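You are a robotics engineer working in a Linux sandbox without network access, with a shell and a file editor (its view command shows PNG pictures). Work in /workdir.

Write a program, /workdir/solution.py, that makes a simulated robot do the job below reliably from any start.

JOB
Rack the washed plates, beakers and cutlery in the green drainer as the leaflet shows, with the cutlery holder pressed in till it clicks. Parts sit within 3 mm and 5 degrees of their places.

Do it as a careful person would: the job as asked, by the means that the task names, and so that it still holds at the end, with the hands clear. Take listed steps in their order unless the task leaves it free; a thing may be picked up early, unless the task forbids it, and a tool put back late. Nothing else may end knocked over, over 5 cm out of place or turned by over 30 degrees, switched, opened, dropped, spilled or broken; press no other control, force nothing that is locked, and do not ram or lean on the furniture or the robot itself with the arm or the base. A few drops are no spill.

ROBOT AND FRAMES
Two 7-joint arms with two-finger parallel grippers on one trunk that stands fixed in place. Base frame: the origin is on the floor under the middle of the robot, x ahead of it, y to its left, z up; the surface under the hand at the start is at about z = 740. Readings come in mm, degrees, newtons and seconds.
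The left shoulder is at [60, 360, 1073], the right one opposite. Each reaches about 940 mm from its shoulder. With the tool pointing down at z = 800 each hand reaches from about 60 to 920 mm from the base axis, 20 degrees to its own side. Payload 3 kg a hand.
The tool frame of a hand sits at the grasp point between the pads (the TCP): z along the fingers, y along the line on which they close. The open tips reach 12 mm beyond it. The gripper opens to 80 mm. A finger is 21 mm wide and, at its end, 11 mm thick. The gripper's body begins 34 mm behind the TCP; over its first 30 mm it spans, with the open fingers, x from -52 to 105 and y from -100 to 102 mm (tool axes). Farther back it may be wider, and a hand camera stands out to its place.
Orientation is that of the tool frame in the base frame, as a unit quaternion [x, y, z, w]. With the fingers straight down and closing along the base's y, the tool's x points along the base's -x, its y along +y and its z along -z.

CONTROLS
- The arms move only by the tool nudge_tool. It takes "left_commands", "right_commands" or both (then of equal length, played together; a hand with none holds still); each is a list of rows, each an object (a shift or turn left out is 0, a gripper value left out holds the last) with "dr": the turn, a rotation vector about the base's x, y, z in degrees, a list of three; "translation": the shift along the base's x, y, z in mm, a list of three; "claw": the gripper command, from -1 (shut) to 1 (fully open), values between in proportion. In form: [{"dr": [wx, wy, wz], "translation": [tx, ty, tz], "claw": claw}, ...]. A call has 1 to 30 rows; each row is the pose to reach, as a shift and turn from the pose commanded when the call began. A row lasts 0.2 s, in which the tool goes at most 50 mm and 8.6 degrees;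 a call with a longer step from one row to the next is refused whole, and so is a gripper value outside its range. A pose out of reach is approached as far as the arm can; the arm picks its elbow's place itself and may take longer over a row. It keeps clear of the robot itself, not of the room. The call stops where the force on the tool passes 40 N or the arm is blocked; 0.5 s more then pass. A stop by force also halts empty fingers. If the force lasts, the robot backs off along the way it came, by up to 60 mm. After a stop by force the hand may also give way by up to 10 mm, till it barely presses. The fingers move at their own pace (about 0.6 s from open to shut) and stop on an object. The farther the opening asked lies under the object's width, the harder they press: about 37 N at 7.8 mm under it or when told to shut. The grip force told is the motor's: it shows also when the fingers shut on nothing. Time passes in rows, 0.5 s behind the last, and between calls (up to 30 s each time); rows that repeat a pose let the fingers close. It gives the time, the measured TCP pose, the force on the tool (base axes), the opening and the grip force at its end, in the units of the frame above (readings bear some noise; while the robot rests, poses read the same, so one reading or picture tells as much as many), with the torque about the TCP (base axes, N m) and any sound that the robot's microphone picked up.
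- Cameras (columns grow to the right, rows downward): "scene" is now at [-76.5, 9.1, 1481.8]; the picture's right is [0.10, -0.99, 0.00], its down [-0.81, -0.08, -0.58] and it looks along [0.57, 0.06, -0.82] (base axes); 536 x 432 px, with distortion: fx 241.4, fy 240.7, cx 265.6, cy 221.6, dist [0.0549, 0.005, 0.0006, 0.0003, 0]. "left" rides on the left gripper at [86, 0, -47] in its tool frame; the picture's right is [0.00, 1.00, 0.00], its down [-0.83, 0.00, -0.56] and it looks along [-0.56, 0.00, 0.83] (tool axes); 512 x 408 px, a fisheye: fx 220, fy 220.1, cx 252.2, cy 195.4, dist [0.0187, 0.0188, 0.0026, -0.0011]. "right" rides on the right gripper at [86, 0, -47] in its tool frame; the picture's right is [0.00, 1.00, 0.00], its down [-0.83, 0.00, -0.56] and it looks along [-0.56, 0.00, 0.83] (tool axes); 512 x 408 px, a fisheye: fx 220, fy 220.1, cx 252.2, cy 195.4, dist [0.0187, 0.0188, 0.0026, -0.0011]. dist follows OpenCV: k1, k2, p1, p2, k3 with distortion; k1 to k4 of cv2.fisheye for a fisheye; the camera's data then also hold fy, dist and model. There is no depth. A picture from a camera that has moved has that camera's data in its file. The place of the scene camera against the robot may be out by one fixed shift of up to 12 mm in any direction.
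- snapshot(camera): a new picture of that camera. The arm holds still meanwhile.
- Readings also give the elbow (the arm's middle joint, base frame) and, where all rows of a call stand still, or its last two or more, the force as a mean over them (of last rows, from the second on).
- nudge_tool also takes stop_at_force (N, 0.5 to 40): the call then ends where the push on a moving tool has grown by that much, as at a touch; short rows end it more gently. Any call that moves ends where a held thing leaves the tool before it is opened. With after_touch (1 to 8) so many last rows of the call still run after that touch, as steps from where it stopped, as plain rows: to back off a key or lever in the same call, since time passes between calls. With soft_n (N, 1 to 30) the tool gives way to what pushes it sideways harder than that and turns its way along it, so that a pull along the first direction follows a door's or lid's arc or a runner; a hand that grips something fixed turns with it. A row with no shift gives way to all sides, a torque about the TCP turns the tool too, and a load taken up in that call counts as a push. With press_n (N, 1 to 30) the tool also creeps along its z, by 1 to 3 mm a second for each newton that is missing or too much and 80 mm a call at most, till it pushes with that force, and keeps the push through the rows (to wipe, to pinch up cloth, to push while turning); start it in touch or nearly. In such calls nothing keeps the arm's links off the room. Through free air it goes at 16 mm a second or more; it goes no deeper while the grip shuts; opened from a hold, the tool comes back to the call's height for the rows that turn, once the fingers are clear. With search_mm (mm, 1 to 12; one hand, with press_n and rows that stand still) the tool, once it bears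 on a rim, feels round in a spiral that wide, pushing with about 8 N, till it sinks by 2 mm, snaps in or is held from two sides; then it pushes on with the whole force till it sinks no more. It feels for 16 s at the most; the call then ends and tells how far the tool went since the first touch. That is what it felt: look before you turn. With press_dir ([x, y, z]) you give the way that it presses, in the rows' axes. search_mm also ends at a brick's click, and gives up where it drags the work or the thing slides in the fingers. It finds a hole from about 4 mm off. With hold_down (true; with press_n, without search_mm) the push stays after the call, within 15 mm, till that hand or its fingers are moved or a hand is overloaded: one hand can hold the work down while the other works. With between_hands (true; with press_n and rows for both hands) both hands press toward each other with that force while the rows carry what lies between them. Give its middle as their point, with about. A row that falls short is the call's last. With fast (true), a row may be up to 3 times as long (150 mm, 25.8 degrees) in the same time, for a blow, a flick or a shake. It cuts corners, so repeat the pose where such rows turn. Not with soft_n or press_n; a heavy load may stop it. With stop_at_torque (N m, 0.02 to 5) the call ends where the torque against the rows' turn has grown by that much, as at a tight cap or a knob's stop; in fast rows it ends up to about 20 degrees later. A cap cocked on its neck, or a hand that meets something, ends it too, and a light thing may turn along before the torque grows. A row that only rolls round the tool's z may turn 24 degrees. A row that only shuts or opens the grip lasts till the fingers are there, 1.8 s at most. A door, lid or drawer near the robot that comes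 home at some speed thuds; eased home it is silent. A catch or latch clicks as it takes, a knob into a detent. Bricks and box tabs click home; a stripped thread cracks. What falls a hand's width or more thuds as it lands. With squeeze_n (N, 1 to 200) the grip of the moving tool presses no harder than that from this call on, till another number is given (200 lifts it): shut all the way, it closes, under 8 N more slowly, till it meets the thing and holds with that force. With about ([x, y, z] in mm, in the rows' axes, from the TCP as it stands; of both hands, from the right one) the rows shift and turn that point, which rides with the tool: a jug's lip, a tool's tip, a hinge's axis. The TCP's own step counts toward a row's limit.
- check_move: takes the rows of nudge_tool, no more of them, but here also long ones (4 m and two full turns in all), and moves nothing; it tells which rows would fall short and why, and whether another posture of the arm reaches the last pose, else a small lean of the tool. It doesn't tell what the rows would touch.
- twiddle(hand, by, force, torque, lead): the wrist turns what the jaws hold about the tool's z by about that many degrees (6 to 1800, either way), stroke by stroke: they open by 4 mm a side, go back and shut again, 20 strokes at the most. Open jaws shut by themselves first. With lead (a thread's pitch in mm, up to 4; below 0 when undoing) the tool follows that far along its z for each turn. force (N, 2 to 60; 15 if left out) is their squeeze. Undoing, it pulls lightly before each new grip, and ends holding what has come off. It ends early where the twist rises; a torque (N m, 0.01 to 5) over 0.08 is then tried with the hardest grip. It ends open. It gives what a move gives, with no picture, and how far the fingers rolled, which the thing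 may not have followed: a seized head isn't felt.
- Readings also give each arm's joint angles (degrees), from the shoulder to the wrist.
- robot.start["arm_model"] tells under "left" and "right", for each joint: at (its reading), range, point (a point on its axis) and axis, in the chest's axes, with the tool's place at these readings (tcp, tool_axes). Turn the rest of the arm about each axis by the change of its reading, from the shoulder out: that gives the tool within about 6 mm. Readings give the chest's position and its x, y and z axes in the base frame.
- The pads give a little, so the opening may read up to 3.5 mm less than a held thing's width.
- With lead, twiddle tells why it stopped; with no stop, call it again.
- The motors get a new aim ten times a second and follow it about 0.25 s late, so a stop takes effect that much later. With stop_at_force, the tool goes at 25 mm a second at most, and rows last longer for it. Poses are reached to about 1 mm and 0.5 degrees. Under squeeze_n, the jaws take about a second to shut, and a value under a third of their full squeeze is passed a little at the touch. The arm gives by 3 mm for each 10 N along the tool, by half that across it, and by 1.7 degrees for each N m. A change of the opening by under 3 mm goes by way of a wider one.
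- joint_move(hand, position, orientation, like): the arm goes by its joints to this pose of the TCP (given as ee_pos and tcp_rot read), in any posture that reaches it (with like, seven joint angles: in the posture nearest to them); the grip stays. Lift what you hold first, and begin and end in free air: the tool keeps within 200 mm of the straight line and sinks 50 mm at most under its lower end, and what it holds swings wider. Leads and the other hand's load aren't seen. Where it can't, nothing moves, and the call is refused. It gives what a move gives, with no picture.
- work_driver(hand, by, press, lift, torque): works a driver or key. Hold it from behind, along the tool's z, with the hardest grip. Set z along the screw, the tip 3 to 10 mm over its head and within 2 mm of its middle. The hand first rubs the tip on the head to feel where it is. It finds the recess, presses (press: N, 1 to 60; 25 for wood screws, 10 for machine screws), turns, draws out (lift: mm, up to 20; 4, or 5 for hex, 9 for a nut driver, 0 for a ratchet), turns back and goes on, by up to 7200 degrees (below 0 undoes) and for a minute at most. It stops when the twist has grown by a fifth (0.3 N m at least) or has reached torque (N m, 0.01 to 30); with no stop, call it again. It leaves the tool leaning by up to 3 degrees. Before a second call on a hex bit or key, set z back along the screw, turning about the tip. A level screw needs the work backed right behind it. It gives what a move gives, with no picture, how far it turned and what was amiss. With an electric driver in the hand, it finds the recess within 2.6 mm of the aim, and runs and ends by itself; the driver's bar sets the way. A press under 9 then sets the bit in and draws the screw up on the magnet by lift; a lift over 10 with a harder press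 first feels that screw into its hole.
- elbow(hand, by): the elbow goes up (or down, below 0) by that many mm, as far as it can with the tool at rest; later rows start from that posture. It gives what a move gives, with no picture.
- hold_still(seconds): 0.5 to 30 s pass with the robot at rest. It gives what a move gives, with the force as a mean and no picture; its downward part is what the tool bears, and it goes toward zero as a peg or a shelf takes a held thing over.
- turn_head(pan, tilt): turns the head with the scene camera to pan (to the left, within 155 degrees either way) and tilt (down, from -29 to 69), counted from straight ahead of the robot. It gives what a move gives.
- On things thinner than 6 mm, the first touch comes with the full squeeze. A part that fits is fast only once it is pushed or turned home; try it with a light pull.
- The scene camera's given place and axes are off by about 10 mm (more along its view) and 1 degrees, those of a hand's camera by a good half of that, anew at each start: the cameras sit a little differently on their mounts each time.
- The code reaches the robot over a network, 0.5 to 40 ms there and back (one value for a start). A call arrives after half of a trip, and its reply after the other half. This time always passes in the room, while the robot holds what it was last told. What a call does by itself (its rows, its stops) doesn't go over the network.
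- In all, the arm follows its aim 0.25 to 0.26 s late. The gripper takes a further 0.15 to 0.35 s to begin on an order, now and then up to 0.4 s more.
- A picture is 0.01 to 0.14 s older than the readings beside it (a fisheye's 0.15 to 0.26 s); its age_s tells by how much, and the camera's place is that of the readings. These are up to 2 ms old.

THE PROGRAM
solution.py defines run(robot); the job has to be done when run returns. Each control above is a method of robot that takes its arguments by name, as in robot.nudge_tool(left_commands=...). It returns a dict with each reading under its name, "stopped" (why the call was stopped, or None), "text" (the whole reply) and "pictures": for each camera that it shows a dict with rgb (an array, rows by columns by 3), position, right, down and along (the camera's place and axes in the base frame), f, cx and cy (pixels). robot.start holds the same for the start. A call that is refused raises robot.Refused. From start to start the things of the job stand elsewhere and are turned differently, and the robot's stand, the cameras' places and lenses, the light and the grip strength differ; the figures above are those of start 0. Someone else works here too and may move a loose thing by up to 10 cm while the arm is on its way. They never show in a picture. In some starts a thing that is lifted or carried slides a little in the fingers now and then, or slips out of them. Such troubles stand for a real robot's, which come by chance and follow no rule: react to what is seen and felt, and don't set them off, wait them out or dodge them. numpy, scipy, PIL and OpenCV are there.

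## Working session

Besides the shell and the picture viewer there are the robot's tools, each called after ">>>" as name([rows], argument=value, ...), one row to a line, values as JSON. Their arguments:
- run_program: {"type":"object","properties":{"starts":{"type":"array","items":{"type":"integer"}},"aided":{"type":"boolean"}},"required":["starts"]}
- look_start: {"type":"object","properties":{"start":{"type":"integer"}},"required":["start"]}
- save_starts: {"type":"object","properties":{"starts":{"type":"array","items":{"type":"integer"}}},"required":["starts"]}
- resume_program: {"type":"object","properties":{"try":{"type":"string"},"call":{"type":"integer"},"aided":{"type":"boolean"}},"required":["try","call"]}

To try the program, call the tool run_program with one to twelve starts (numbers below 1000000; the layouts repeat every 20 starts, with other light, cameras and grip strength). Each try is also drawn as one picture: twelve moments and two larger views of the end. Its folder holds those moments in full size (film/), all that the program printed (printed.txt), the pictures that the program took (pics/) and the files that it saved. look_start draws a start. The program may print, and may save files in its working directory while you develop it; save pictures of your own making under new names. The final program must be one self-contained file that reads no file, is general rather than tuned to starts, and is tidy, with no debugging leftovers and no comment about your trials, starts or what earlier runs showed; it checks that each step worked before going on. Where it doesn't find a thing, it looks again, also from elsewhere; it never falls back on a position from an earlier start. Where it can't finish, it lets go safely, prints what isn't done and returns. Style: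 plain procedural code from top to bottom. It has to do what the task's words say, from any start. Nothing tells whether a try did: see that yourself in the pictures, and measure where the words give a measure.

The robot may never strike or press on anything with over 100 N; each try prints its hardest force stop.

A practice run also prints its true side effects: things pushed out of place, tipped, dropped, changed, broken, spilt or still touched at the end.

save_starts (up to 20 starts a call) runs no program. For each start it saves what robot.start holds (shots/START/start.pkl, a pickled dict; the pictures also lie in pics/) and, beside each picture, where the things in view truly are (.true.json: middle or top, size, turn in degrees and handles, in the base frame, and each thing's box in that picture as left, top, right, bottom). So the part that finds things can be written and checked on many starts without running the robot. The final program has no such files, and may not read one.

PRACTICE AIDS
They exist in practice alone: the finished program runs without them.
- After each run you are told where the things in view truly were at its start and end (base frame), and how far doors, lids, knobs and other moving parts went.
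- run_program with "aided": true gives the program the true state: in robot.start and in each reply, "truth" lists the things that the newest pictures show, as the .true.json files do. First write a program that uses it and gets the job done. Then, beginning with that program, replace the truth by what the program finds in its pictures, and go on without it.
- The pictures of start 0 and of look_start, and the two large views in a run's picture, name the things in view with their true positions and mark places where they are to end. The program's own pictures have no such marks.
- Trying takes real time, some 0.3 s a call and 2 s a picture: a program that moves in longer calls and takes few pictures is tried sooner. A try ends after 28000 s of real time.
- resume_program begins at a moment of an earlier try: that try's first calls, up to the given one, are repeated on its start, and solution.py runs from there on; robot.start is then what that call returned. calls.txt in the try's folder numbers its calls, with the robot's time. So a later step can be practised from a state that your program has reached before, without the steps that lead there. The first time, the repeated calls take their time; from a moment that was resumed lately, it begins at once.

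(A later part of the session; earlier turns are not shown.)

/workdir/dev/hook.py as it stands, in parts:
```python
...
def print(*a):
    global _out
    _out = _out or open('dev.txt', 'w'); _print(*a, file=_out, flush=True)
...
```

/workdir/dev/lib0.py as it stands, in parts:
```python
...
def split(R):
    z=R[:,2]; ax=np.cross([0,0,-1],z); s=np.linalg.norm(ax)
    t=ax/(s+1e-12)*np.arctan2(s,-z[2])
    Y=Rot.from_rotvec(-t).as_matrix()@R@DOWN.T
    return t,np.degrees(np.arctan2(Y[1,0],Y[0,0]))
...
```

View /workdir/runs/048_start328/film.png

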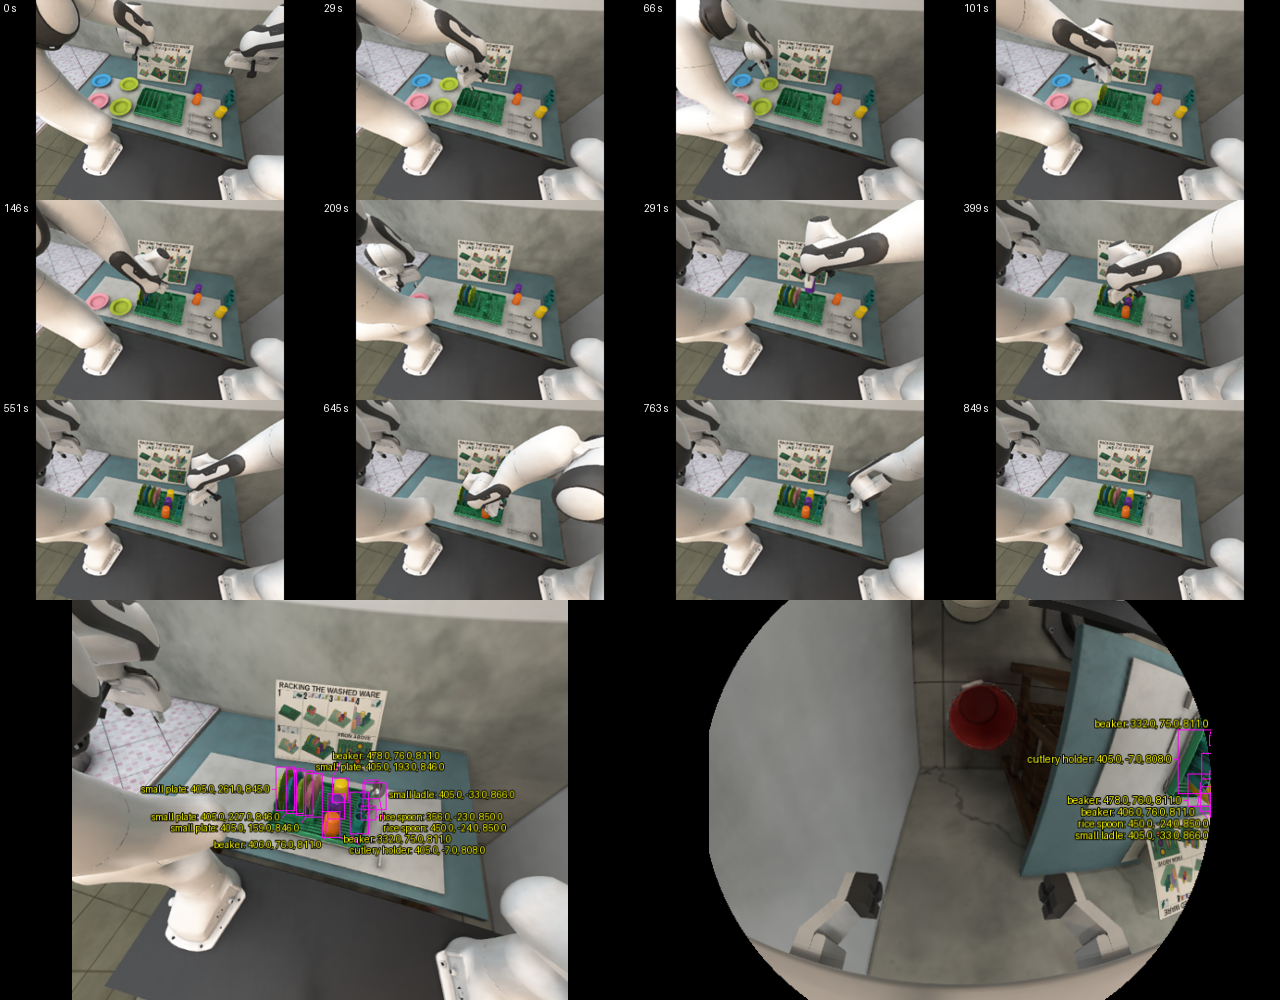

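View /workdir/runs/048_start325/film.png

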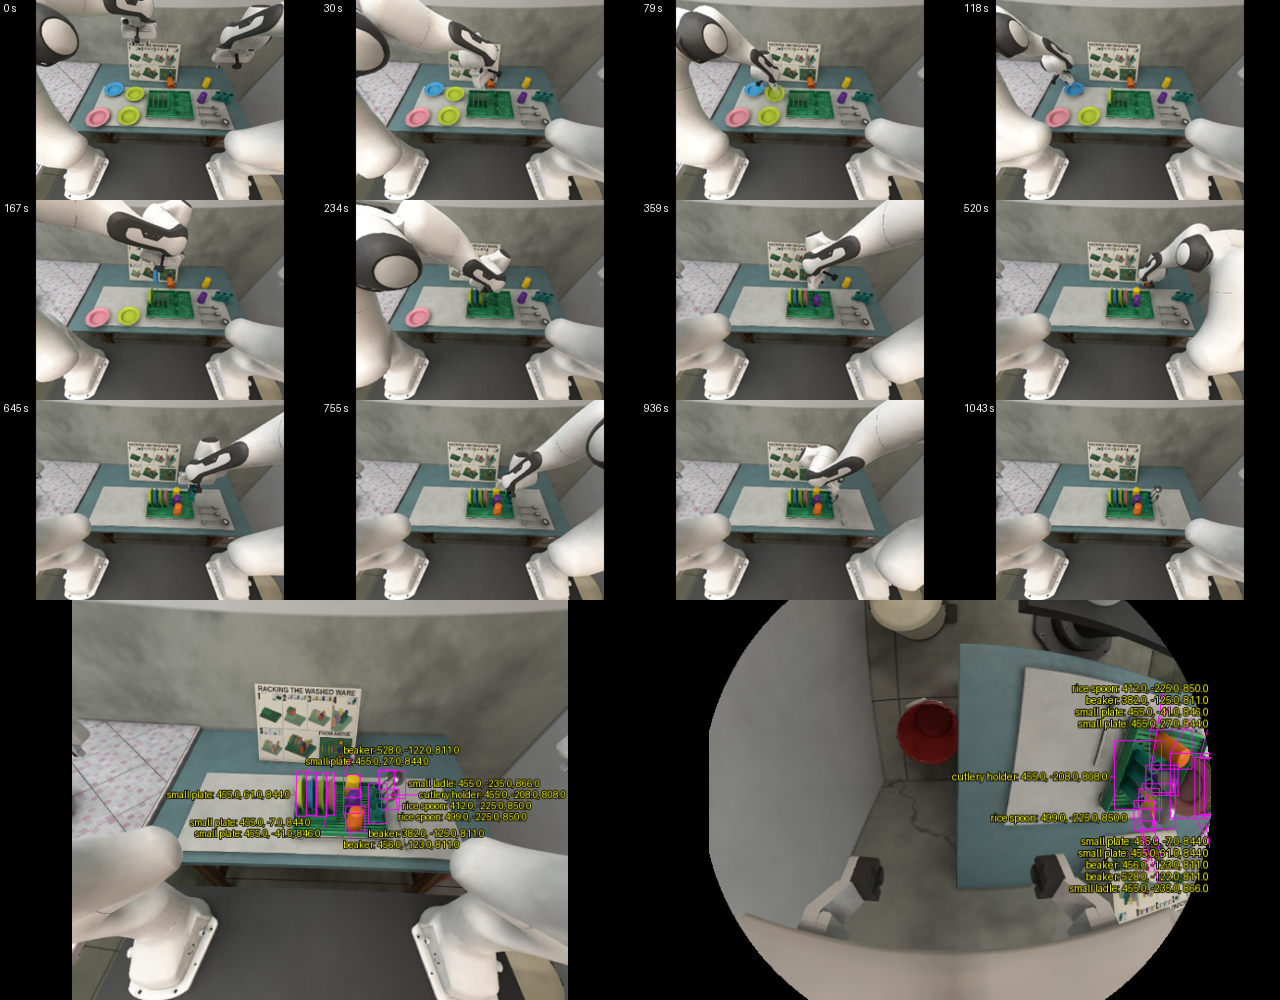

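```bash
cd /workdir; ls -lt *.png dev/*.png 2>/dev/null | grep -i "leaf\|lf" | head; ls *.png dev/*.png tmp/*.png 2>/dev/null | wc -l; find . -iname "*leaf*" | head -20; cat src/b_shapes.py; ls runs/048_start328/pics | tail -12
```

```text
0

# ---------------------------------------------------------------- shapes

def line(a, b, spacing=5):
    count = int(np.ceil(np.linalg.norm(np.subtract(b, a)) / spacing)) + 1
    return np.linspace(a, b, count)


def ring(radius, height, count):
    a = np.arange(count) * 2 * np.pi / count
    return np.column_stack([radius * np.cos(a), radius * np.sin(a), np.full(count, height)])


def lathe(profile, count):
    """Points on the surface that a (radius, height) profile sweeps round the z axis."""
    section = np.vstack([line(a, b, 7) for a, b in zip(profile, profile[1:])])
    return np.vstack([ring(r, z, count) for r, z in np.unique(section, axis=0)])


def sheet(a, b, c, spacing=8):
    """Points on the parallelogram with corner a and its neighbours b and c."""
    return (line(a, b, spacing)[:, None] + line(a, c, spacing) - a).reshape(-1, 3)


def cutlery_outlines(length, bowl_length, bowl_width, _):
    """Round the handle, which rises along z from the origin, and round the rim of the bowl."""
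    side = line([3.3, 0, length - bowl_length - 4], [4.2, 0, 0], 4)
    rim = ring(1, 0, 40)[:, [0, 2, 1]] * [bowl_width / 2, 0, bowl_length / 2]
    return np.vstack([side, side[::-1] * [-1, 1, 1]]), rim + (length - bowl_length / 2) * Z


def cutlery_pieces(kind):
    """The handle, and the bowl with its hollow toward +y."""
    length, bowl_length, bowl_width, depth = CUTLERY[kind]
    dome = lathe(ring(1, 0, 28)[:8, :2], 32)[:, [0, 2, 1]]
    dome *= [bowl_width / 2, -depth, bowl_length / 2]
    handle = np.vstack([OUTLINES[kind][0] + side * Y for side in (0, -2)])
    return [handle, dome + (length - bowl_length / 2) * Z]


def holder_pieces():
    cup = lathe([(11, -31.5), (16.7, 36.8), (16, 37.5)], 32)
    base = np.vstack([sheet([-64, -17, z], [64, -17, z], [-64, 17, z]) for z in (-37.5, -32)])
    web = np.vstack([sheet([-44, y, -32], [44, y, -32], [-44, y, 17.5]) for y in (-1.5, 1.5)])
    return [cup + x * X for x in CUPS] + [base, web]


def hull(points):
    return points[ConvexHull(points).vertices]


def drainer_shape():
    corners = [(-120, -165, 38), (120, -165, 38), (120, 165, 38), (-120, 165, 38)]
    rim = [sheet(a, b, np.multiply(a, [1, 1, 0])) for a, b in zip(corners, corners[1:] + corners)]
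    floor = sheet([-120, -165, 20], [120, -165, 20], [-120, 165, 20], 12)
    dividers = [sheet([-72, y, 20], [72, y, 20], [-72, y, 88]) for y in DIVIDERS]
    pegs = [lathe([(24, 20), (6, 80)], 12) + [x, PEG_ROW, 0] for x in (-73, 0, 73)]
    rests = [line([-92, -225, 7], [5, -225, 7]), line([-157, -226, 19], [-113, -226, 19])]
    return np.vstack(rim + [floor] + dividers + pegs + rests)


def leaflet_shape():
    """A leaning card and its prop; the origin is the middle of the card's foot."""
    return np.vstack([sheet([x, -214, 0], [x, 214, 0], [134, -214, 265], 9) for x in (0, 193)])


# The drainer's frame lies under its middle, on the board, with the plate slots toward +y.
DIVIDERS = 151.7 - 34.4 * np.arange(5)
PEG_ROW, SOCKET_ROW, FLOOR, BOARD_THICKNESS = -50, -132, 20, 10
CUPS = (44.5, 0, -44.5)
# The board, the drainer's floor and the two cutlery rests: middle, half sizes and height.
LEVELS = [(0, 65, 180, 485, 0), (0, 0, 115, 160, FLOOR), (-43.5, -225, 49, 4, 8),
          (-135, -226, 22, 4, 19)]

# Plates have z toward the hollow, beakers toward the closed end, the holder toward the mouths.
CUTLERY = {"spoon": (150, 47, 33, 10), "ladle": (185, 48, 48, 21)}
NECKS = {"spoon": 92, "ladle": 123.5}  # how far up the handle the fingers just miss the bowl
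OUTLINES = {kind: cutlery_outlines(*sizes) for kind, sizes in CUTLERY.items()}
PIECES = {
    "plate": [lathe([(0, -13), (42, -13), (56, 6)], 64),
              lathe([(56, 6), (75, 10.5), (75, 12.5)], 64)],
    "beaker": [lathe([(29, -41), (29, -39), (23.4, 39.5), (22, 41), (0, 41)], 40)],
    "holder": holder_pieces(),
    "spoon": cutlery_pieces("spoon"),
    "ladle": cutlery_pieces("ladle"),
    "drainer": [drainer_shape()],
    "leaflet": [leaflet_shape()],
    "pedestal": [lathe([(75, -333), (75, -80)], 32)],
}
SHAPES = {kind: np.vstack(pieces) for kind, pieces in PIECES.items()}
HULLS = {kind: [hull(piece) for piece in pieces] for kind, pieces in PIECES.items()}

# The leaflet's steps in their order: each part's kind, colour and place in the drainer's frame.
PARTS = {
    "first lime plate": ("plate", "lime", shift(0, 136, 95) @ turn(X, 86)),
    "blue plate": ("plate", "blue", shift(0, 102, 95) @ turn(X, 86)),
    "second lime plate": ("plate", "lime", shift(0, 68, 95) @ turn(X, 86)),
    "pink plate": ("plate", "pink", shift(0, 34, 95) @ turn(X, 86)),
    "purple beaker": ("beaker", "purple", shift(0, PEG_ROW, FLOOR + 41)),
    "yellow beaker": ("beaker", "yellow", shift(73, PEG_ROW, FLOOR + 41)),
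    "orange beaker": ("beaker", "orange", shift(-73, PEG_ROW, FLOOR + 41)),
    "cutlery holder": ("holder", "teal", shift(0, SOCKET_ROW, FLOOR + 37.5)),
    "far spoon": ("spoon", None, shift(CUPS[0], SOCKET_ROW + 2.5, FLOOR + 6) @ turn(X, 10.3)),
    "near spoon": ("spoon", None, shift(CUPS[2], SOCKET_ROW + 2.5, FLOOR + 6) @ turn(X, 10.3)),
    "ladle": ("ladle", None, shift(CUPS[1], SOCKET_ROW + 2.5, FLOOR + 6) @ turn(X, 10.3)),
}

DOWN, HALF_TURN = turn(Y, 180), turn(Z, 180)
CAMERA_MOUNT = frame([86, 0, -47], np.array([-0.562, 0, 0.827]), Y)


@cache
def hand_boxes(opening):
    """The hand as boxes in the tool frame, each a pose and half sizes; the fingers come first."""
    finger = [(shift(0, 6, 2.5), (10.5, 6, 9.5)), (shift(0, 12, -8) @ turn(X, 25), (10.5, 6, 16)),
              (shift(0, 19, -27), (10.5, 9, 7))]
    boxes = [(side @ shift(0, opening / 2, 0) @ T, half) for T, half in finger
             for side in (np.eye(4), HALF_TURN)]
    return boxes + [(shift(0, 0, -72), (29, 104, 40)), (shift(-41, 0, -62), (12, 21, 21)),
                    (CAMERA_MOUNT @ shift(0, 4, -20), (16, 15, 15)),
                    (shift(55, 0, -83), (26, 6, 15)), (shift(0, 0, -135), (16, 100, 23)),
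                    (shift(0, 0, -186), (44, 44, 74))]


def box_points(boxes):
    """The corners of the boxes, and the middles of their edges and faces."""
    cube = np.mgrid[-1:2, -1:2, -1:2].reshape(3, -1).T
    return np.vstack([apply(T, cube * half) for T, half in boxes])


def box_distance(boxes, points):
    """How far each point lies outside the boxes; below zero inside."""
    gaps = np.array([np.abs(apply(inv(T), points)) - half for T, half in boxes])
    return (np.linalg.norm(np.maximum(gaps, 0), axis=2) + np.minimum(gaps.max(2), 0)).min(0)


def ground(points):
    """The height of the drainer's floor, the cutlery rests, the board or the table under points."""
    local = apply(inv(STATE["drainer"]), points)
    heights = -BOARD_THICKNESS
    for x, y, half_x, half_y, height in LEVELS:
        over = (np.abs(local[..., 0] - x) < half_x) & (np.abs(local[..., 1] - y) < half_y)
        heights = np.where(over, height, heights)
    return STATE["drainer"][2, 3] + heights


def obstacles(*without):
    """Points on everything that is known to stand on the table."""
    return np.vstack([np.zeros((0, 3))] + [
        apply(T, SHAPES[kind]) for name, (kind, T) in STATE["things"].items()
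        if name not in without])


def clearance(tool, boxes, points):
    """The least gap from the boxes, with the tool at that pose, to the points; 30 at the most."""
    corners = apply(tool, box_points(boxes))
    close = np.all((points > corners.min(0) - 30) & (points < corners.max(0) + 30), axis=1)
    return box_distance(boxes, apply(inv(tool), points[close])).min(initial=30)


def height_over_ground(tool, boxes):
    corners = apply(tool, box_points(boxes))
    return (corners[:, 2] - ground(corners)).min()

574_right.json
574_right.png
579_right.json
579_right.png
586_right.json
586_right.png
589_right.json
589_right.png
592_right.json
592_right.png
598_left.json
598_left.png
```

```bash
cd /workdir; ls /tmp/*.png 2>/dev/null | grep -i "leaf\|lf" | head; ls runs/048_start328/pics | head -14; python - <<'E'
import cv2,glob,numpy as np
fs=sorted(glob.glob('runs/048_start328/pics/*.png'))
print(len(fs))
sel=fs[3:9]+fs[-6:]
ims=[cv2.resize(cv2.imread(f),(512,408)) for f in sel]
for im,f in zip(ims,sel): cv2.putText(im,f.split('/')[-1],(5,18),0,0.6,(0,255,255),2)
cv2.imwrite('/tmp/m048.png',np.vstack([np.hstack(ims[i:i+3]) for i in range(0,12,3)]))
E
```

```text
000_left.json
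000_left.png
000_right.json
000_right.png
000_scene.json
000_scene.png
006_scene.json
006_scene.png
011_right.json
011_right.png
014_right.json
014_right.png
018_right.json
018_right.png
76
```

View /tmp/m048.png

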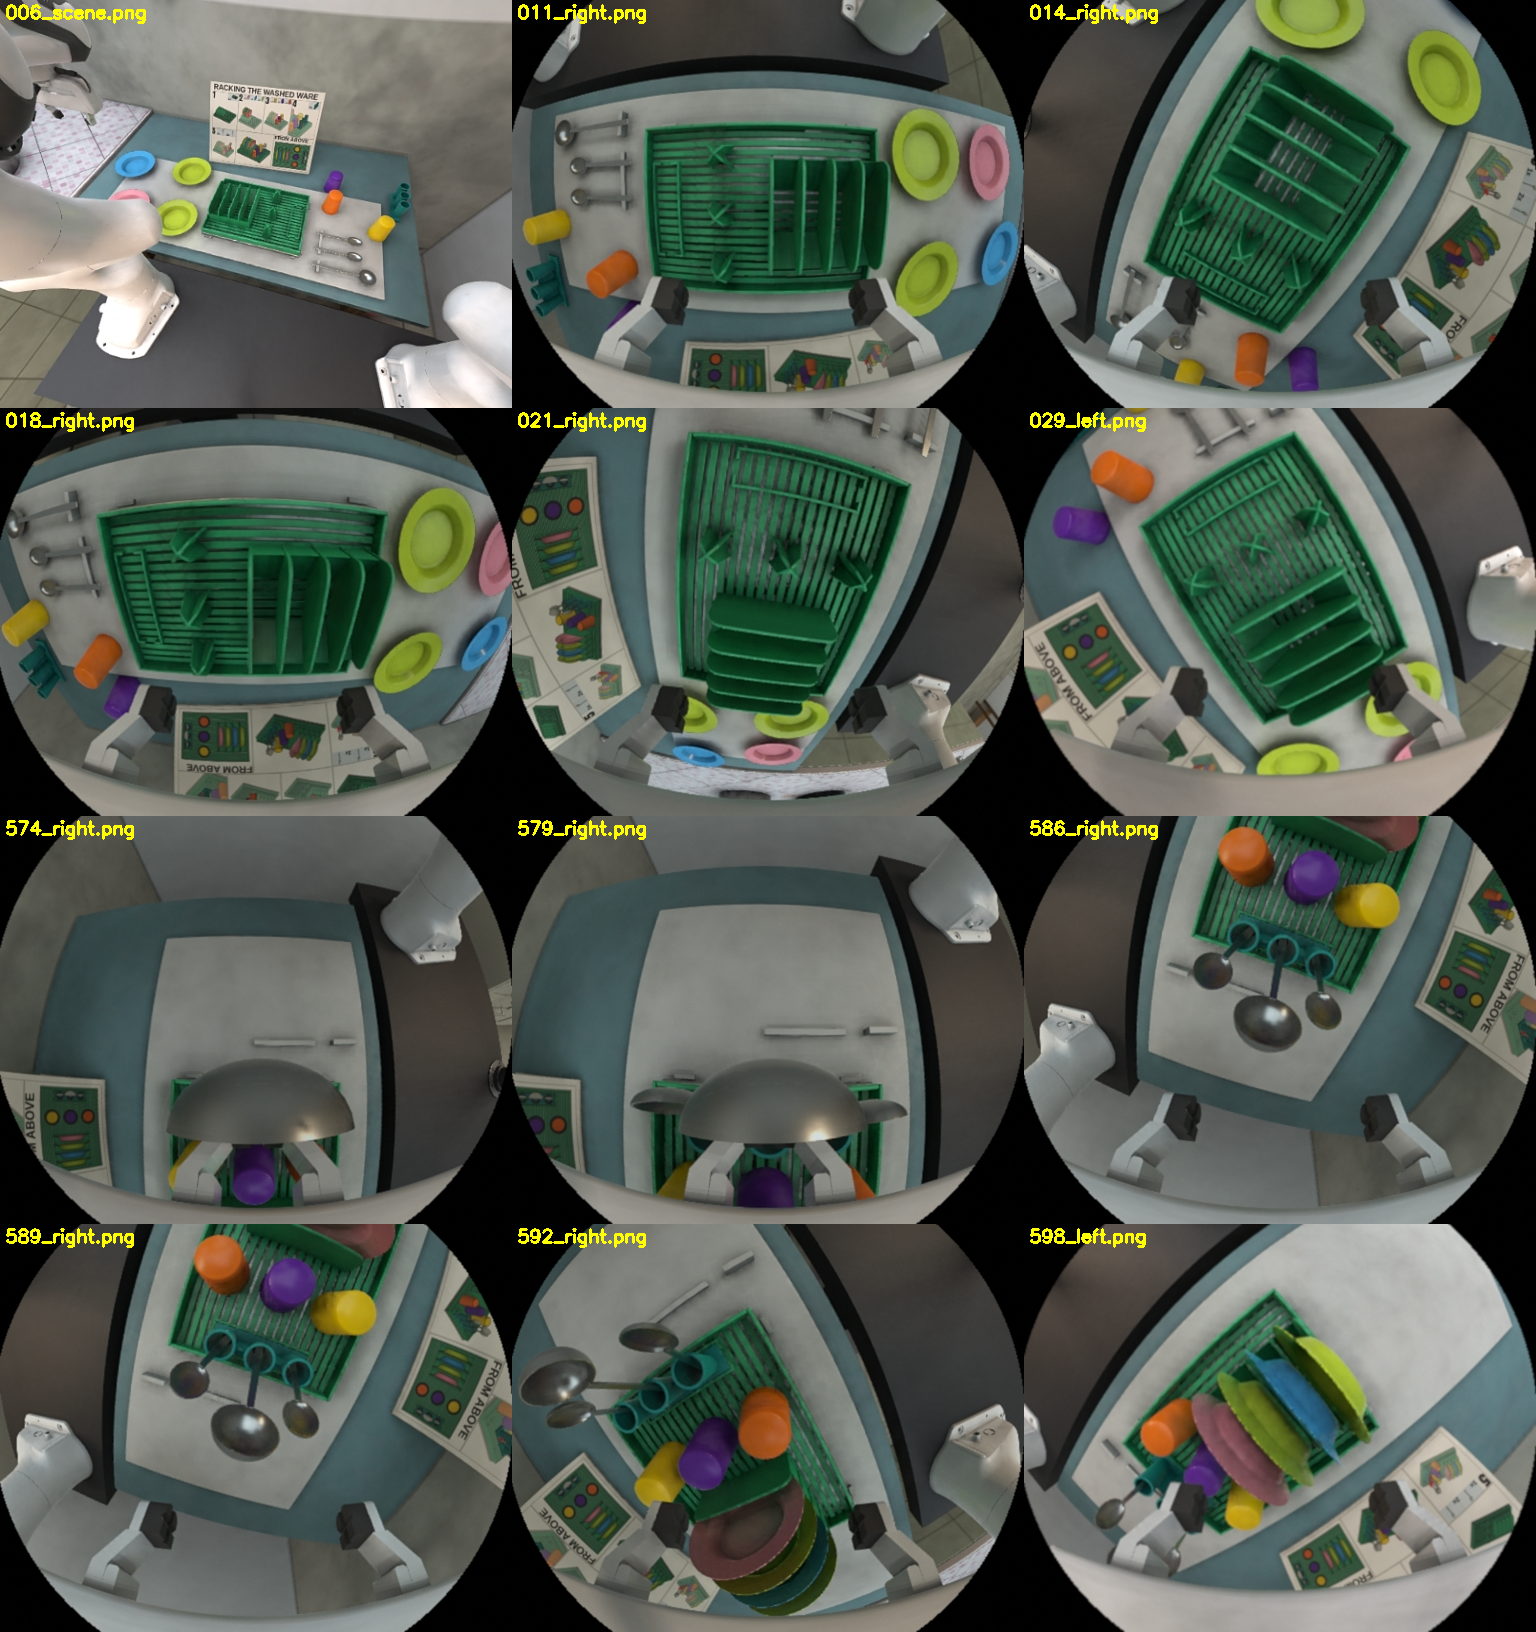

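```bash
cd /workdir; cat src/c_motion.py src/d_camera.py
```

```text
# ---------------------------------------------------------------- the arms

SIDE = {"left": 1, "right": -1}
OTHER = {"left": "right", "right": "left"}
JOINT_LIMITS = np.array([(-164, -99, -164, 6, -164, -33, -209),
                         (164, 99, 164, 174, 164, 179, 119)])
USEFUL_LIMITS = np.array([(-150, -65, -150, 0, -158, -28, -203),
                          (150, 90, 150, 220, 158, 150, 113)])
REST = np.array([-40, -26, 0, 144, 0, 62, -40])
WRIST_BOX = [(np.eye(4), (52, 75, 52))]


def call(control, **arguments):
    """Runs a control of the robot; keeps its readings, and whether the holder has clicked in."""
    robot = STATE["robot"]
    try:
        reply = getattr(robot, control)(**arguments)
    except robot.Refused as refusal:
        raise RuntimeError(f"{control} was refused: {refusal}")
    STATE["readings"].update(reply)
    for sound in re.findall(r"heard:.*\b(snap|click|pop)\b", reply["text"]):
        STATE["clicked"] = sound != "pop"
    return reply


def reading(hand, name):
    return np.array(STATE["readings"][f"{hand}_{name}"], float)


def tool_pose(hand):
    T = shift(reading(hand, "ee_pos"))
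    T[:3, :3] = Rotation.from_quat(reading(hand, "tcp_rot")).as_matrix()
    return T


def shoulder(hand):
    return np.array([60, 360 * SIDE[hand], STATE["readings"]["chest position"][2]])


def mirrored(hand, T):
    """The left arm is the right one's mirror image."""
    mirror = np.diag([1, -SIDE[hand], 1, 1])
    return mirror @ T @ mirror


def links(hand, q):
    """The poses of the wrist and the tool at these joint angles."""
    elbow = turn(Z, q[0]) @ turn(Y, q[1]) @ turn(Z, q[2]) @ shift(82.5, 0, 316) @ turn(Y, q[3])
    wrist = elbow @ shift(-82.5, 0, 384) @ turn(Z, q[4])
    tool = wrist @ turn(Y, q[5]) @ shift(-88, 0, 207) @ turn(Z, q[6])
    return [shift(shoulder(hand)) @ mirrored(hand, T) for T in (wrist, tool)]


def spun(v, radians, i, j):
    """The vectors, given as a list of their components, turned from axis i toward axis j."""
    c, s, v = np.cos(radians), np.sin(radians), list(v)
    v[i], v[j] = c * v[i] - s * v[j], s * v[i] + c * v[j]
    return v


def postures(hand, T):
    """Rows of joint angles that all put the tool at T, and for each the wrist's span.

    For each roll of the hand, the base is followed from the tool back to the shoulder.
    """
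    base = inv(mirrored(hand, shift(-shoulder(hand)) @ T))
    q7 = np.radians(np.tile(np.arange(-204, 114, 3), 2))
    x, y, z = spun(base[:3, 3] + 207 * Z, q7, 0, 1)
    x = x - 88
    span = np.sqrt(x ** 2 + y ** 2 + z ** 2)
    with np.errstate(invalid="ignore"):
        q4 = 0.46700 + np.arccos((span ** 2 - 260924.5) / 256545)
        across, _, along = spun([82.5, 0, 316], -q4, 2, 0)
        bend = np.arccos((along + 384) / np.hypot(x, z)) * np.repeat([1, -1], len(q7) // 2)
    q6 = np.arctan2(x, -z) + bend
    side = np.sign(82.5 - across)
    q5 = -np.arctan2(side * y, side * spun([x, y, z], q6, 2, 0)[0])
    axes = base[:3, [0, 2], None]
    for q, i, j in ((q7, 0, 1), (q6, 2, 0), (q5, 0, 1), (q4, 2, 0)):
        axes = spun(axes, q, i, j)
    q3 = np.arctan(-axes[1][1] / (axes[0][1] + 1e-12))
    axes = spun(axes, q3, 0, 1)
    q2 = np.arctan2(-axes[0][1], axes[2][1])
    q1 = -np.arctan2(axes[1][0], spun(axes, q2, 2, 0)[0][0])
    exists = np.isfinite(q1)
    return np.degrees([q1, q2, q3, q4, q5, q6, q7]).T[exists], span[exists]


def best_posture(hand, T):
    """The best joint angles for a tool pose, elbow up, and their comfort.

    Comfort is the room to the arm's limits, roughly in mm; below zero it is out of reach.
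    """
    q, span = postures(hand, T)
    if not len(q):
        return REST, -100
    swing = np.degrees(np.arcsin(np.sin(np.radians(q[:, 1:3])).prod(1)))
    flipped = np.interp(np.abs(q[:, 4]), [45, 80], [28, 0])
    room = np.min([3 * np.minimum(q - USEFUL_LIMITS[0], USEFUL_LIMITS[1] - q).min(1),
                   3 * (50 - np.abs(swing)), 3 * (q[:, 5] + flipped), 712 - span, span - 216], 0)
    room = np.minimum(room, np.hypot(*(apply(T, -207 * Z) - shoulder(OTHER[hand]))[:2]) - 300)
    cost = (150 / (np.maximum(room, 0) + 10) + 100 * (room <= 0)
            + (swing / 8) ** 2 + (q[:, 4] / 40) ** 2 + (q[:, 2] / 30) ** 2)
    return q[cost.argmin()], room[cost.argmin()]


def comfort(hand, T):
    return best_posture(hand, T)[1]


def posture_near(hand, q, T):
    """The joint angles close to q that bring the tool as near to T as their limits allow."""
    def errors(p):
        return np.r_[difference(links(hand, p)[1], T) * [1, 1, 1, 3, 3, 3], (p - q) / 10]

    low, high = JOINT_LIMITS + [[2], [-2]]
    return least_squares(errors, np.clip(q, low + 1, high - 1), bounds=(low, high), max_nfev=25).x


def keep_out(hand, T):
    """The pose, pushed outward if it would fold the arm too tightly."""
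    flange = apply(T, -207 * Z) - shoulder(hand)
    lack = 88 + np.sqrt(max(230 ** 2 - flange[2] ** 2, 150 ** 2)) - np.hypot(*flange[:2])
    return shift(max(lack, 0) * unit(flange * [1, 1, 0])) @ T


def is_free(hand, tool, opening, points, margin):
    """Whether the hand can take that pose, clear of the points and the ground."""
    boxes = hand_boxes(opening)
    if (height_over_ground(tool, boxes[:6]) < 0.5
            or height_over_ground(tool, boxes[6:]) < min(margin, 5)):
        return False
    q, room = best_posture(hand, tool)
    if room <= 0 or clearance(tool, boxes, points) < margin:
        return False
    wrist = links(hand, q)[0]
    return min(clearance(wrist, WRIST_BOX, points), height_over_ground(wrist, WRIST_BOX)) > 10


# ---------------------------------------------------------------- short moves

def send(hand, rows, **options):
    """One call of nudge_tool. Gives the reason why it ended early, if it did."""
    reply = call("nudge_tool", **{hand + "_commands": rows}, **options)
    return reply["stopped"] or "out of reach" * ("out of reach" in reply["text"])


def rows_to(hand, poses):
    """The poses as rows of nudge_tool."""
    steps = [difference(tool_pose(hand), T).tolist() for T in poses]
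    return [{"translation": step[:3], "dr": step[3:]} for step in steps]


def paced(way, step):
    """Poses along the way, about a step apart and closer at both ends."""
    legs = np.array([difference(a, b) for a, b in zip(way, way[1:])])
    rows_for = np.maximum(np.linalg.norm(legs[:, :3], axis=1) / step,
                          np.linalg.norm(legs[:, 3:], axis=1) / min(7, step / 3)) + 1e-6
    marks = np.r_[0, np.cumsum(rows_for)]
    count = int(np.ceil(marks[-1])) + (marks[-1] > 1)
    pace = np.minimum(np.minimum(np.arange(count) + 1, count - np.arange(count)), 2)
    progress = np.interp(np.cumsum(pace) / pace.sum() * marks[-1], marks, np.arange(len(way)))
    leg = np.minimum(progress.astype(int), len(legs) - 1)
    return [moved(way[i], legs[i] * (p - i)) for i, p in zip(leg, progress)]


def set_opening(hand, opening, **options):
    """Moves the fingers alone, and gives the opening that they reach."""
    for _ in range(3):
        if not send(hand, [{"claw": min(opening / 40 - 1, 1.0)}], **options):
            break
    return float(reading(hand, "grip_width"))


def check_grip(hand):
    if reading(hand, "grip_width") < 1.6:
        STATE["held"][hand] = None
        raise RuntimeError("it slipped out of the fingers")


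def check_stop(hand, why):
    """Raises the reason why a move ended early, unless the move can go on."""
    if "left the tool" in why:
        set_opening(hand, 0)
        check_grip(hand)
    elif why and why != "out of reach":
        raise RuntimeError(why)


def follow(hand, way, step=30, rest=1, **options):
    """Moves through the poses, easing in and out. Tells whether a touch ended the move."""
    goal = way[-1]
    for _ in range(5):
        way = paced([tool_pose(hand)] + way, step) + [goal] * rest
        why = send(hand, rows_to(hand, way[:30]), **options)
        if "as much as was asked" in why or ("stop_at_force" in options and "its limit" in why):
            return True
        check_stop(hand, why)
        gaps = [np.linalg.norm(difference(tool_pose(hand), T)) for T in way[:30] + [goal]]
        way = way[np.argmin(gaps) + 1 if why else 30:] or [goal]
        if len(way) <= rest and gaps[-1] < 10:
            return False
    if gaps[-1] > 10:
        raise RuntimeError(f"the {hand} hand fell short of its pose")
    return False


def settle(hand, goal):
    """Takes out what a move has left over."""
    for _ in range(4):
        error = difference(tool_pose(hand), goal)
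        if np.linalg.norm(error[:3]) < 0.8 and np.linalg.norm(error[3:]) < 0.4:
            return
        follow(hand, [goal])


# ---------------------------------------------------------------- long moves

def cells(points):
    return tuple(np.clip(points[:, :2] / 10 + [50, 120], 0, [199, 239]).astype(int).T)


def skyline(reach):
    """A map of how high things stand, or may stand, within reach of each place."""
    heights = np.full((200, 240), STATE["drainer"][2, 3] + 85, np.float32)
    points = obstacles("left pedestal", "right pedestal")
    np.maximum.at(heights, cells(points), points[:, 2])
    return cv2.dilate(heights, cv2.getStructuringElement(cv2.MORPH_ELLIPSE, (reach // 5 + 1,) * 2))


def headroom(hand, q, heights):
    """The gap from the wrist, the hand and its load down to the skyline."""
    wrist, tool = links(hand, q)
    points = [apply(wrist, box_points(WRIST_BOX)), apply(tool, box_points(hand_boxes(80)))]
    if load := STATE["held"][hand]:
        points.append(apply(tool @ load["pose"], SHAPES[PARTS[load["name"]][0]]))
    points = np.vstack(points)
    return (points[:, 2] - heights[cells(points)]).min()


def raised(hand, q, gap):
    """Postures that take the tool straight up from q, till it has that gap over all near it."""
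    ladder, heights = [q], skyline(50)
    while (lack := gap - headroom(hand, ladder[-1], heights)) > 0 and len(ladder) < 6:
        T = shift(0, 0, min(lack + 10, 140)) @ links(hand, ladder[-1])[1]
        ladder.append(posture_near(hand, ladder[-1], keep_out(hand, T)))
    return ladder


def inward_lean(hand, q):
    """By how many degrees the tool points back toward its own shoulder."""
    wrist, tool = links(hand, q)
    return 90 - angle(tool[:3, 2], (shoulder(hand) - wrist[:3, 3]) * [1, 1, 0])


def across(hand, start, goal, depth=4):
    """Postures after start that lead to the goal in short, straight steps over the skyline.

    The elbow opens where it has to swing far, or where the hand would tip toward the robot.
    """
    direct, heights = np.linspace(start, goal, 32), skyline(30)
    leans = np.array([inward_lean(hand, q) for q in direct])
    excess = leans - max(leans[0], leans[-1], 20)
    lacks = np.maximum([10 - headroom(hand, q, heights) for q in direct], 5 * (excess - 10))
    if lacks.max() < 0 or depth == 0:
        return list(np.linspace(start, goal, int(np.abs(goal - start)[:6].max() / 65) + 2)[1:])
    via = direct[lacks.argmax()]
    via[3] -= max(excess[lacks.argmax()], abs(goal[2] - start[2]) / 2.5 - 10, 0)
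    via = raised(hand, via, 50)[-1]
    return across(hand, start, via, depth - 1) + across(hand, via, goal, depth - 1)


def swing_to(hand, q, splits=2):
    """One move by the joints. If that is refused: in halves, and at last by the tool's poses."""
    T, steps = links(hand, q)[1], np.linspace(reading(hand, "joint angles"), q, 5)
    try:
        why = call("joint_move", hand=hand, position=T[:3, 3].tolist(), like=q.tolist(),
                   orientation=Rotation.from_matrix(T[:3, :3]).as_quat().tolist())["stopped"]
    except RuntimeError:
        if splits:
            swing_to(hand, steps[2], splits - 1)
            swing_to(hand, q, splits - 1)
        else:
            follow(hand, [links(hand, step)[1] for step in steps[1:]])
        return
    if why:
        check_stop(hand, why)
        swing_to(hand, q, splits)


def change_posture(hand, goal):
    """Takes the arm up and across by its joints, and then feels its way down to the goal."""
    up, down = raised(hand, reading(hand, "joint angles"), 20), raised(hand, goal, 20)[::-1]
    for q in up[1:] + across(hand, up[-1], down[0]):
        swing_to(hand, q)
    if follow(hand, [links(hand, q)[1] for q in down[1:] or down], step=10, stop_at_force=10):
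        raise RuntimeError("the hand met something")


def park(hand):
    """Takes the hand up to its own side, out of the other arm's way."""
    if np.abs(reading(hand, "joint angles") - REST).max() > 12:
        change_posture(hand, REST)


def posture_for(hand, way):
    """Joint angles for the way's first pose, from which the arm can follow the rest."""
    for anchor in np.argsort([comfort(hand, T) for T in way]):
        q = best_posture(hand, way[anchor])[0]
        if abs(q[1]) < 8:  # the first and third joint then turn about nearly the same axis
            q = np.r_[q[0] + q[2], q[1], 0, q[3:]]
        chain = [posture_near(hand, q, way[anchor])]
        for T in way[:anchor][::-1]:
            chain.insert(0, posture_near(hand, chain[0], T))
        for T in way[anchor + 1:]:
            chain.append(posture_near(hand, chain[-1], T))
        if all(np.linalg.norm(difference(links(hand, q)[1], T)) < 3 for q, T in zip(chain, way)):
            return chain[0]
    raise RuntimeError(f"the {hand} arm has no posture for that")


def travel(hand, way):
    """Brings the hand to the way's first pose, in a posture in which it can follow the rest."""
    q = posture_for(hand, way)
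    park(OTHER[hand])
    change_posture(hand, q)
    if way[1:]:
        verdict = call("check_move", **{hand + "_commands": rows_to(hand, way[1:])})["text"]
        if "every row is in reach" not in verdict:
            raise RuntimeError(f"the {hand} arm cannot go on from there")

# ---------------------------------------------------------------- cameras

# Hue (lowest, highest) and least saturation, with the board taken as grey.
COLOURS = {"orange": (5, 36, 0.4), "yellow": (38, 62, 0.4), "lime": (54, 95, 0.3),
           "green": (125, 163, 0.4), "teal": (165, 187, 0.33), "blue": (190, 222, 0.42),
           "purple": (252, 300, 0.3), "pink": (315, 368, 0.1)}
# Where a picture is overexposed, these colours pale and drift toward yellow, cyan or magenta.
IN_GLARE = {"orange": (30, 46, 0.4), "yellow": (50, 64, 0.15), "lime": (56, 75, 0.15),
            "blue": (174, 190, 0.24), "purple": (270, 304, 0.15), "pink": (292, 335, 0.035)}


def snap(camera):
    """A new picture, with the tool's pose and the opening for a hand's camera."""
    view = dict(call("snapshot", camera=camera)["pictures"][camera], camera=camera)
    if camera in SIDE:
        view.update(tool=tool_pose(camera), opening=float(reading(camera, "grip_width")))
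    return view


def camera_pose(view):
    if view["camera"] in SIDE:
        return view["tool"] @ STATE["mounts"][view["camera"]]
    return frame(view["position"], np.array(view["along"]), view["right"])


def lens(view, slope):
    """How much the lens stretches at that angle (fisheye) or tangent off its axis."""
    k, s = view["dist"], slope ** 2
    if view["model"] == "fisheye":
        return 1 + s * (k[0] + s * (k[1] + s * (k[2] + s * k[3])))
    return 1 + s * (k[0] + s * k[1])


def project(view, points, camera=None):
    q = apply(inv(camera_pose(view) if camera is None else camera), points)
    off = np.hypot(q[..., 0], q[..., 1]) + 1e-9
    slope = np.arctan2(off, q[..., 2])
    if view["model"] != "fisheye":
        slope = np.tan(np.minimum(slope, 1.5))
    scale = slope * lens(view, slope) / off
    return q[..., :2] * scale[..., None] * [view["f"], view["fy"]] + [view["cx"], view["cy"]]


def rays(view, pixels):
    q = (np.asarray(pixels, float) - [view["cx"], view["cy"]]) / [view["f"], view["fy"]]
    slope = off = np.linalg.norm(q, axis=-1, keepdims=True) + 1e-9
    for _ in range(8):
        slope = off / lens(view, slope)
    if view["model"] != "fisheye":
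        slope = np.arctan(slope)
    local = np.concatenate([q / off * np.sin(slope), np.cos(slope)], axis=-1)
    return local @ camera_pose(view)[:3, :3].T


def on_level(view, pixels, height):
    """Where the rays through the pixels meet a level plane."""
    eye, d = camera_pose(view)[:3, 3], rays(view, pixels)
    return eye + d * (height - eye[2]) / np.minimum(d[..., 2:], -1e-3)


def sample(image, pixels):
    if image.ndim == 3:
        return np.stack([sample(image[..., i], pixels) for i in range(3)], axis=-1)
    return map_coordinates(image, [pixels[..., 1], pixels[..., 0]], order=1, output=float)


def cover(view, shapes):
    """The pixels that the convex shapes cover."""
    mask = np.zeros(view["rgb"].shape[:2], np.uint8)
    for points in shapes:
        pixels = np.clip(project(view, points), -2000, 2000).astype(np.int32)
        cv2.fillConvexPoly(mask, cv2.convexHull(pixels), 1)
    return cv2.dilate(mask, np.ones((5, 5), np.uint8)) > 0


def in_sight(view, pixels):
    """Which pixels show the scene, and not the lens's rim or the camera's own hand."""
    free = np.all((pixels > 3) & (pixels < np.array(view["rgb"].shape[1::-1]) - 4), axis=-1)
    if view["camera"] in SIDE:
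        free &= np.linalg.norm(pixels - [view["cx"], view["cy"]], axis=-1) < 240
        eye, d = camera_pose(view)[:3, 3], rays(view, pixels)
        for box, half in hand_boxes(view["opening"])[:7]:
            into = inv(view["tool"] @ box)
            walls = np.array([-1, 1])[:, None, None] * np.add(half, 2.5) - apply(into, eye)
            hits = walls / (d @ into[:3, :3].T + 1e-12)
            free &= hits.min(0).max(-1) > hits.max(0).min(-1)
    return free


def hsv(view):
    if "hsv" not in view:
        balanced = view["rgb"] * STATE["gains"].get(view["camera"], np.ones(3)) / 255
        balanced = np.clip(balanced, view["rgb"] > 251, 1)
        smooth = cv2.GaussianBlur(balanced.astype(np.float32), (0, 0), 0.7)
        view["hsv"] = cv2.cvtColor(smooth, cv2.COLOR_RGB2HSV)
    return view["hsv"]


def tinted(view, low, high, least):
    hue, saturation, value = hsv(view).transpose(2, 0, 1)
    return ((hue - low) % 360 < high - low) & (saturation > least) & (value > 0.035)


def colour_mask(view, colour):
    """The patches that surely show the colour, together with their overexposed pixels."""
    sure, glare = tinted(view, *COLOURS[colour]), hsv(view)[..., 2] > 0.98
    mask = sure | glare & tinted(view, *IN_GLARE.get(colour, COLOURS[colour]))
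    mask = cv2.morphologyEx(np.uint8(mask), cv2.MORPH_OPEN, np.ones((3, 3), np.uint8))
    if colour in ("yellow", "teal"):  # in glare, lime, orange and blue take on these colours
        sure &= ~glare
    count, patch = cv2.connectedComponents(mask)
    shares = mean(sure, patch, np.arange(count))
    return (mask > 0) & (shares[patch] > 0.015)


def balance_white(view):
    """Sets the camera's colour gains so that the board round the drainer is grey."""
    board = sheet([-165, -400, 0], [165, -400, 0], [-165, 500, 0])
    board = board[np.any(np.abs(board[:, :2]) > [145, 200], axis=1)]
    pixels = project(view, apply(STATE["drainer"], board))
    pixels = pixels[in_sight(view, pixels)].astype(int)
    colours = view["rgb"][pixels[:, 1], pixels[:, 0]].astype(float)
    colours = colours[(colours.max(1) < 245) & (colours.min(1) > 0.7 * colours.max(1))]
    if len(colours) > 20:
        grey = np.median(colours / colours.mean(1, keepdims=True), axis=0)
        STATE["gains"][view["camera"]] = grey.mean() / grey
        view.pop("hsv", None)


def top_view(view, image, middle, size, scale):
    """The image laid out on the level plane through middle; rows run along x, columns along y."""
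    steps = (np.arange(int(size / scale)) + 0.5) * scale - size / 2
    points = middle + steps[:, None, None] * X + steps[None, :, None] * Y
    return sample(image, project(view, points)), points


def viewpoint(hand, target, heading, dip, distance):
    """The tool pose whose camera looks at the target, toward a heading and dip below level."""
    T = turn(Z, heading) @ turn(Y, dip - 55.8) @ DOWN
    return shift(target - apply(T @ STATE["mounts"][hand], distance * Z)) @ T


def look(hand, target, heading, dip=65, distance=230):
    """A picture of the target from the nearest viewpoint that is free and in reach."""
    points = obstacles()
    changes = sorted(((a, b, c) for a in range(-180, 180, 20) for b in (0, -15, 15, -30)
                      for c in (0, 50, 100)), key=lambda v: abs(v[0]) + 2 * abs(v[1]) + v[2])
    for a, b, c in changes:
        T = viewpoint(hand, target, heading + a, dip + b, distance + c)
        if comfort(hand, T) > 25 and is_free(hand, T, 80, points, 25):
            travel(hand, [T])
            if reading(hand, "grip_width") < 68 and not STATE["held"][hand]:
                set_opening(hand, 80)
            return snap(hand)
    raise RuntimeError(f"the {hand} camera cannot be brought to the place")


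def find_edges(view, image, pixels, across, reach, strength):
    """Searches from each pixel along its normal for the strongest edge within reach.

    strength turns the image's profiles into scores. Gives the pixels found and their scores,
    which are zero where there is no edge in sight.
    """
    offsets = np.arange(-reach - 3, reach + 3.1, 0.25)
    probes = pixels[:, None] + across[:, None] * offsets[:, None]
    along = across[:, None, ::-1] * [1, -1]
    scores = strength(sum(sample(image, probes + k * along) for k in (-1, 0, 1)) / 3)[:, 12:-12]
    best = np.clip(scores.argmax(1), 1, scores.shape[1] - 2)
    a, b, c = (scores[np.arange(len(pixels)), best + k] for k in (-1, 0, 1))
    peak = offsets[best + 12] + np.clip((a - c) / (a - 2 * b + c - 1e-9), -1, 1) / 8
    found = pixels + across * peak[:, None]
    return found, b * (b >= np.maximum(a, c)) * in_sight(view, found)


def project_edges(view, points, tangents):
    """The pixels of points on model edges, and the edges' normals in the picture."""
    pixels = project(view, points)
    return pixels, unit(project(view, points + tangents) - pixels)[..., ::-1] * [-1, 1]


def step_down(profiles):
    return -4 * gaussian_filter1d(profiles, 3, axis=1, order=1)


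def ridge(profiles):
    return -16 * gaussian_filter1d(profiles, 6, axis=1, order=2)


def colour_step(profiles):
    """The change from the colour at each profile's start toward that at its end."""
    way = unit(profiles[:, -12:-4].mean(1) - profiles[:, 4:12].mean(1))
    return -step_down((profiles * way[:, None]).sum(2))


def match_maps(image, grid, points, weights, yaws, doubled=False):
    """For each yaw, how well a pattern of weighted points fits at each place of a top view.

    With doubled, image and weights are complex and stand for edges, by twice their angle.
    """
    scale, spectrum, maps = grid[1, 0, 0] - grid[0, 0, 0], fft2(image), []
    for yaw in yaws:
        pattern = np.zeros(image.shape, complex)
        cells = np.round(apply(turn(Z, yaw), points)[:, :2] / scale).astype(int)
        np.add.at(pattern, tuple(cells.T), weights * np.exp(2j * np.radians(yaw) * doubled))
        maps.append(ifft2(spectrum * fft2(pattern).conj()).real)
    return np.array(maps)
```

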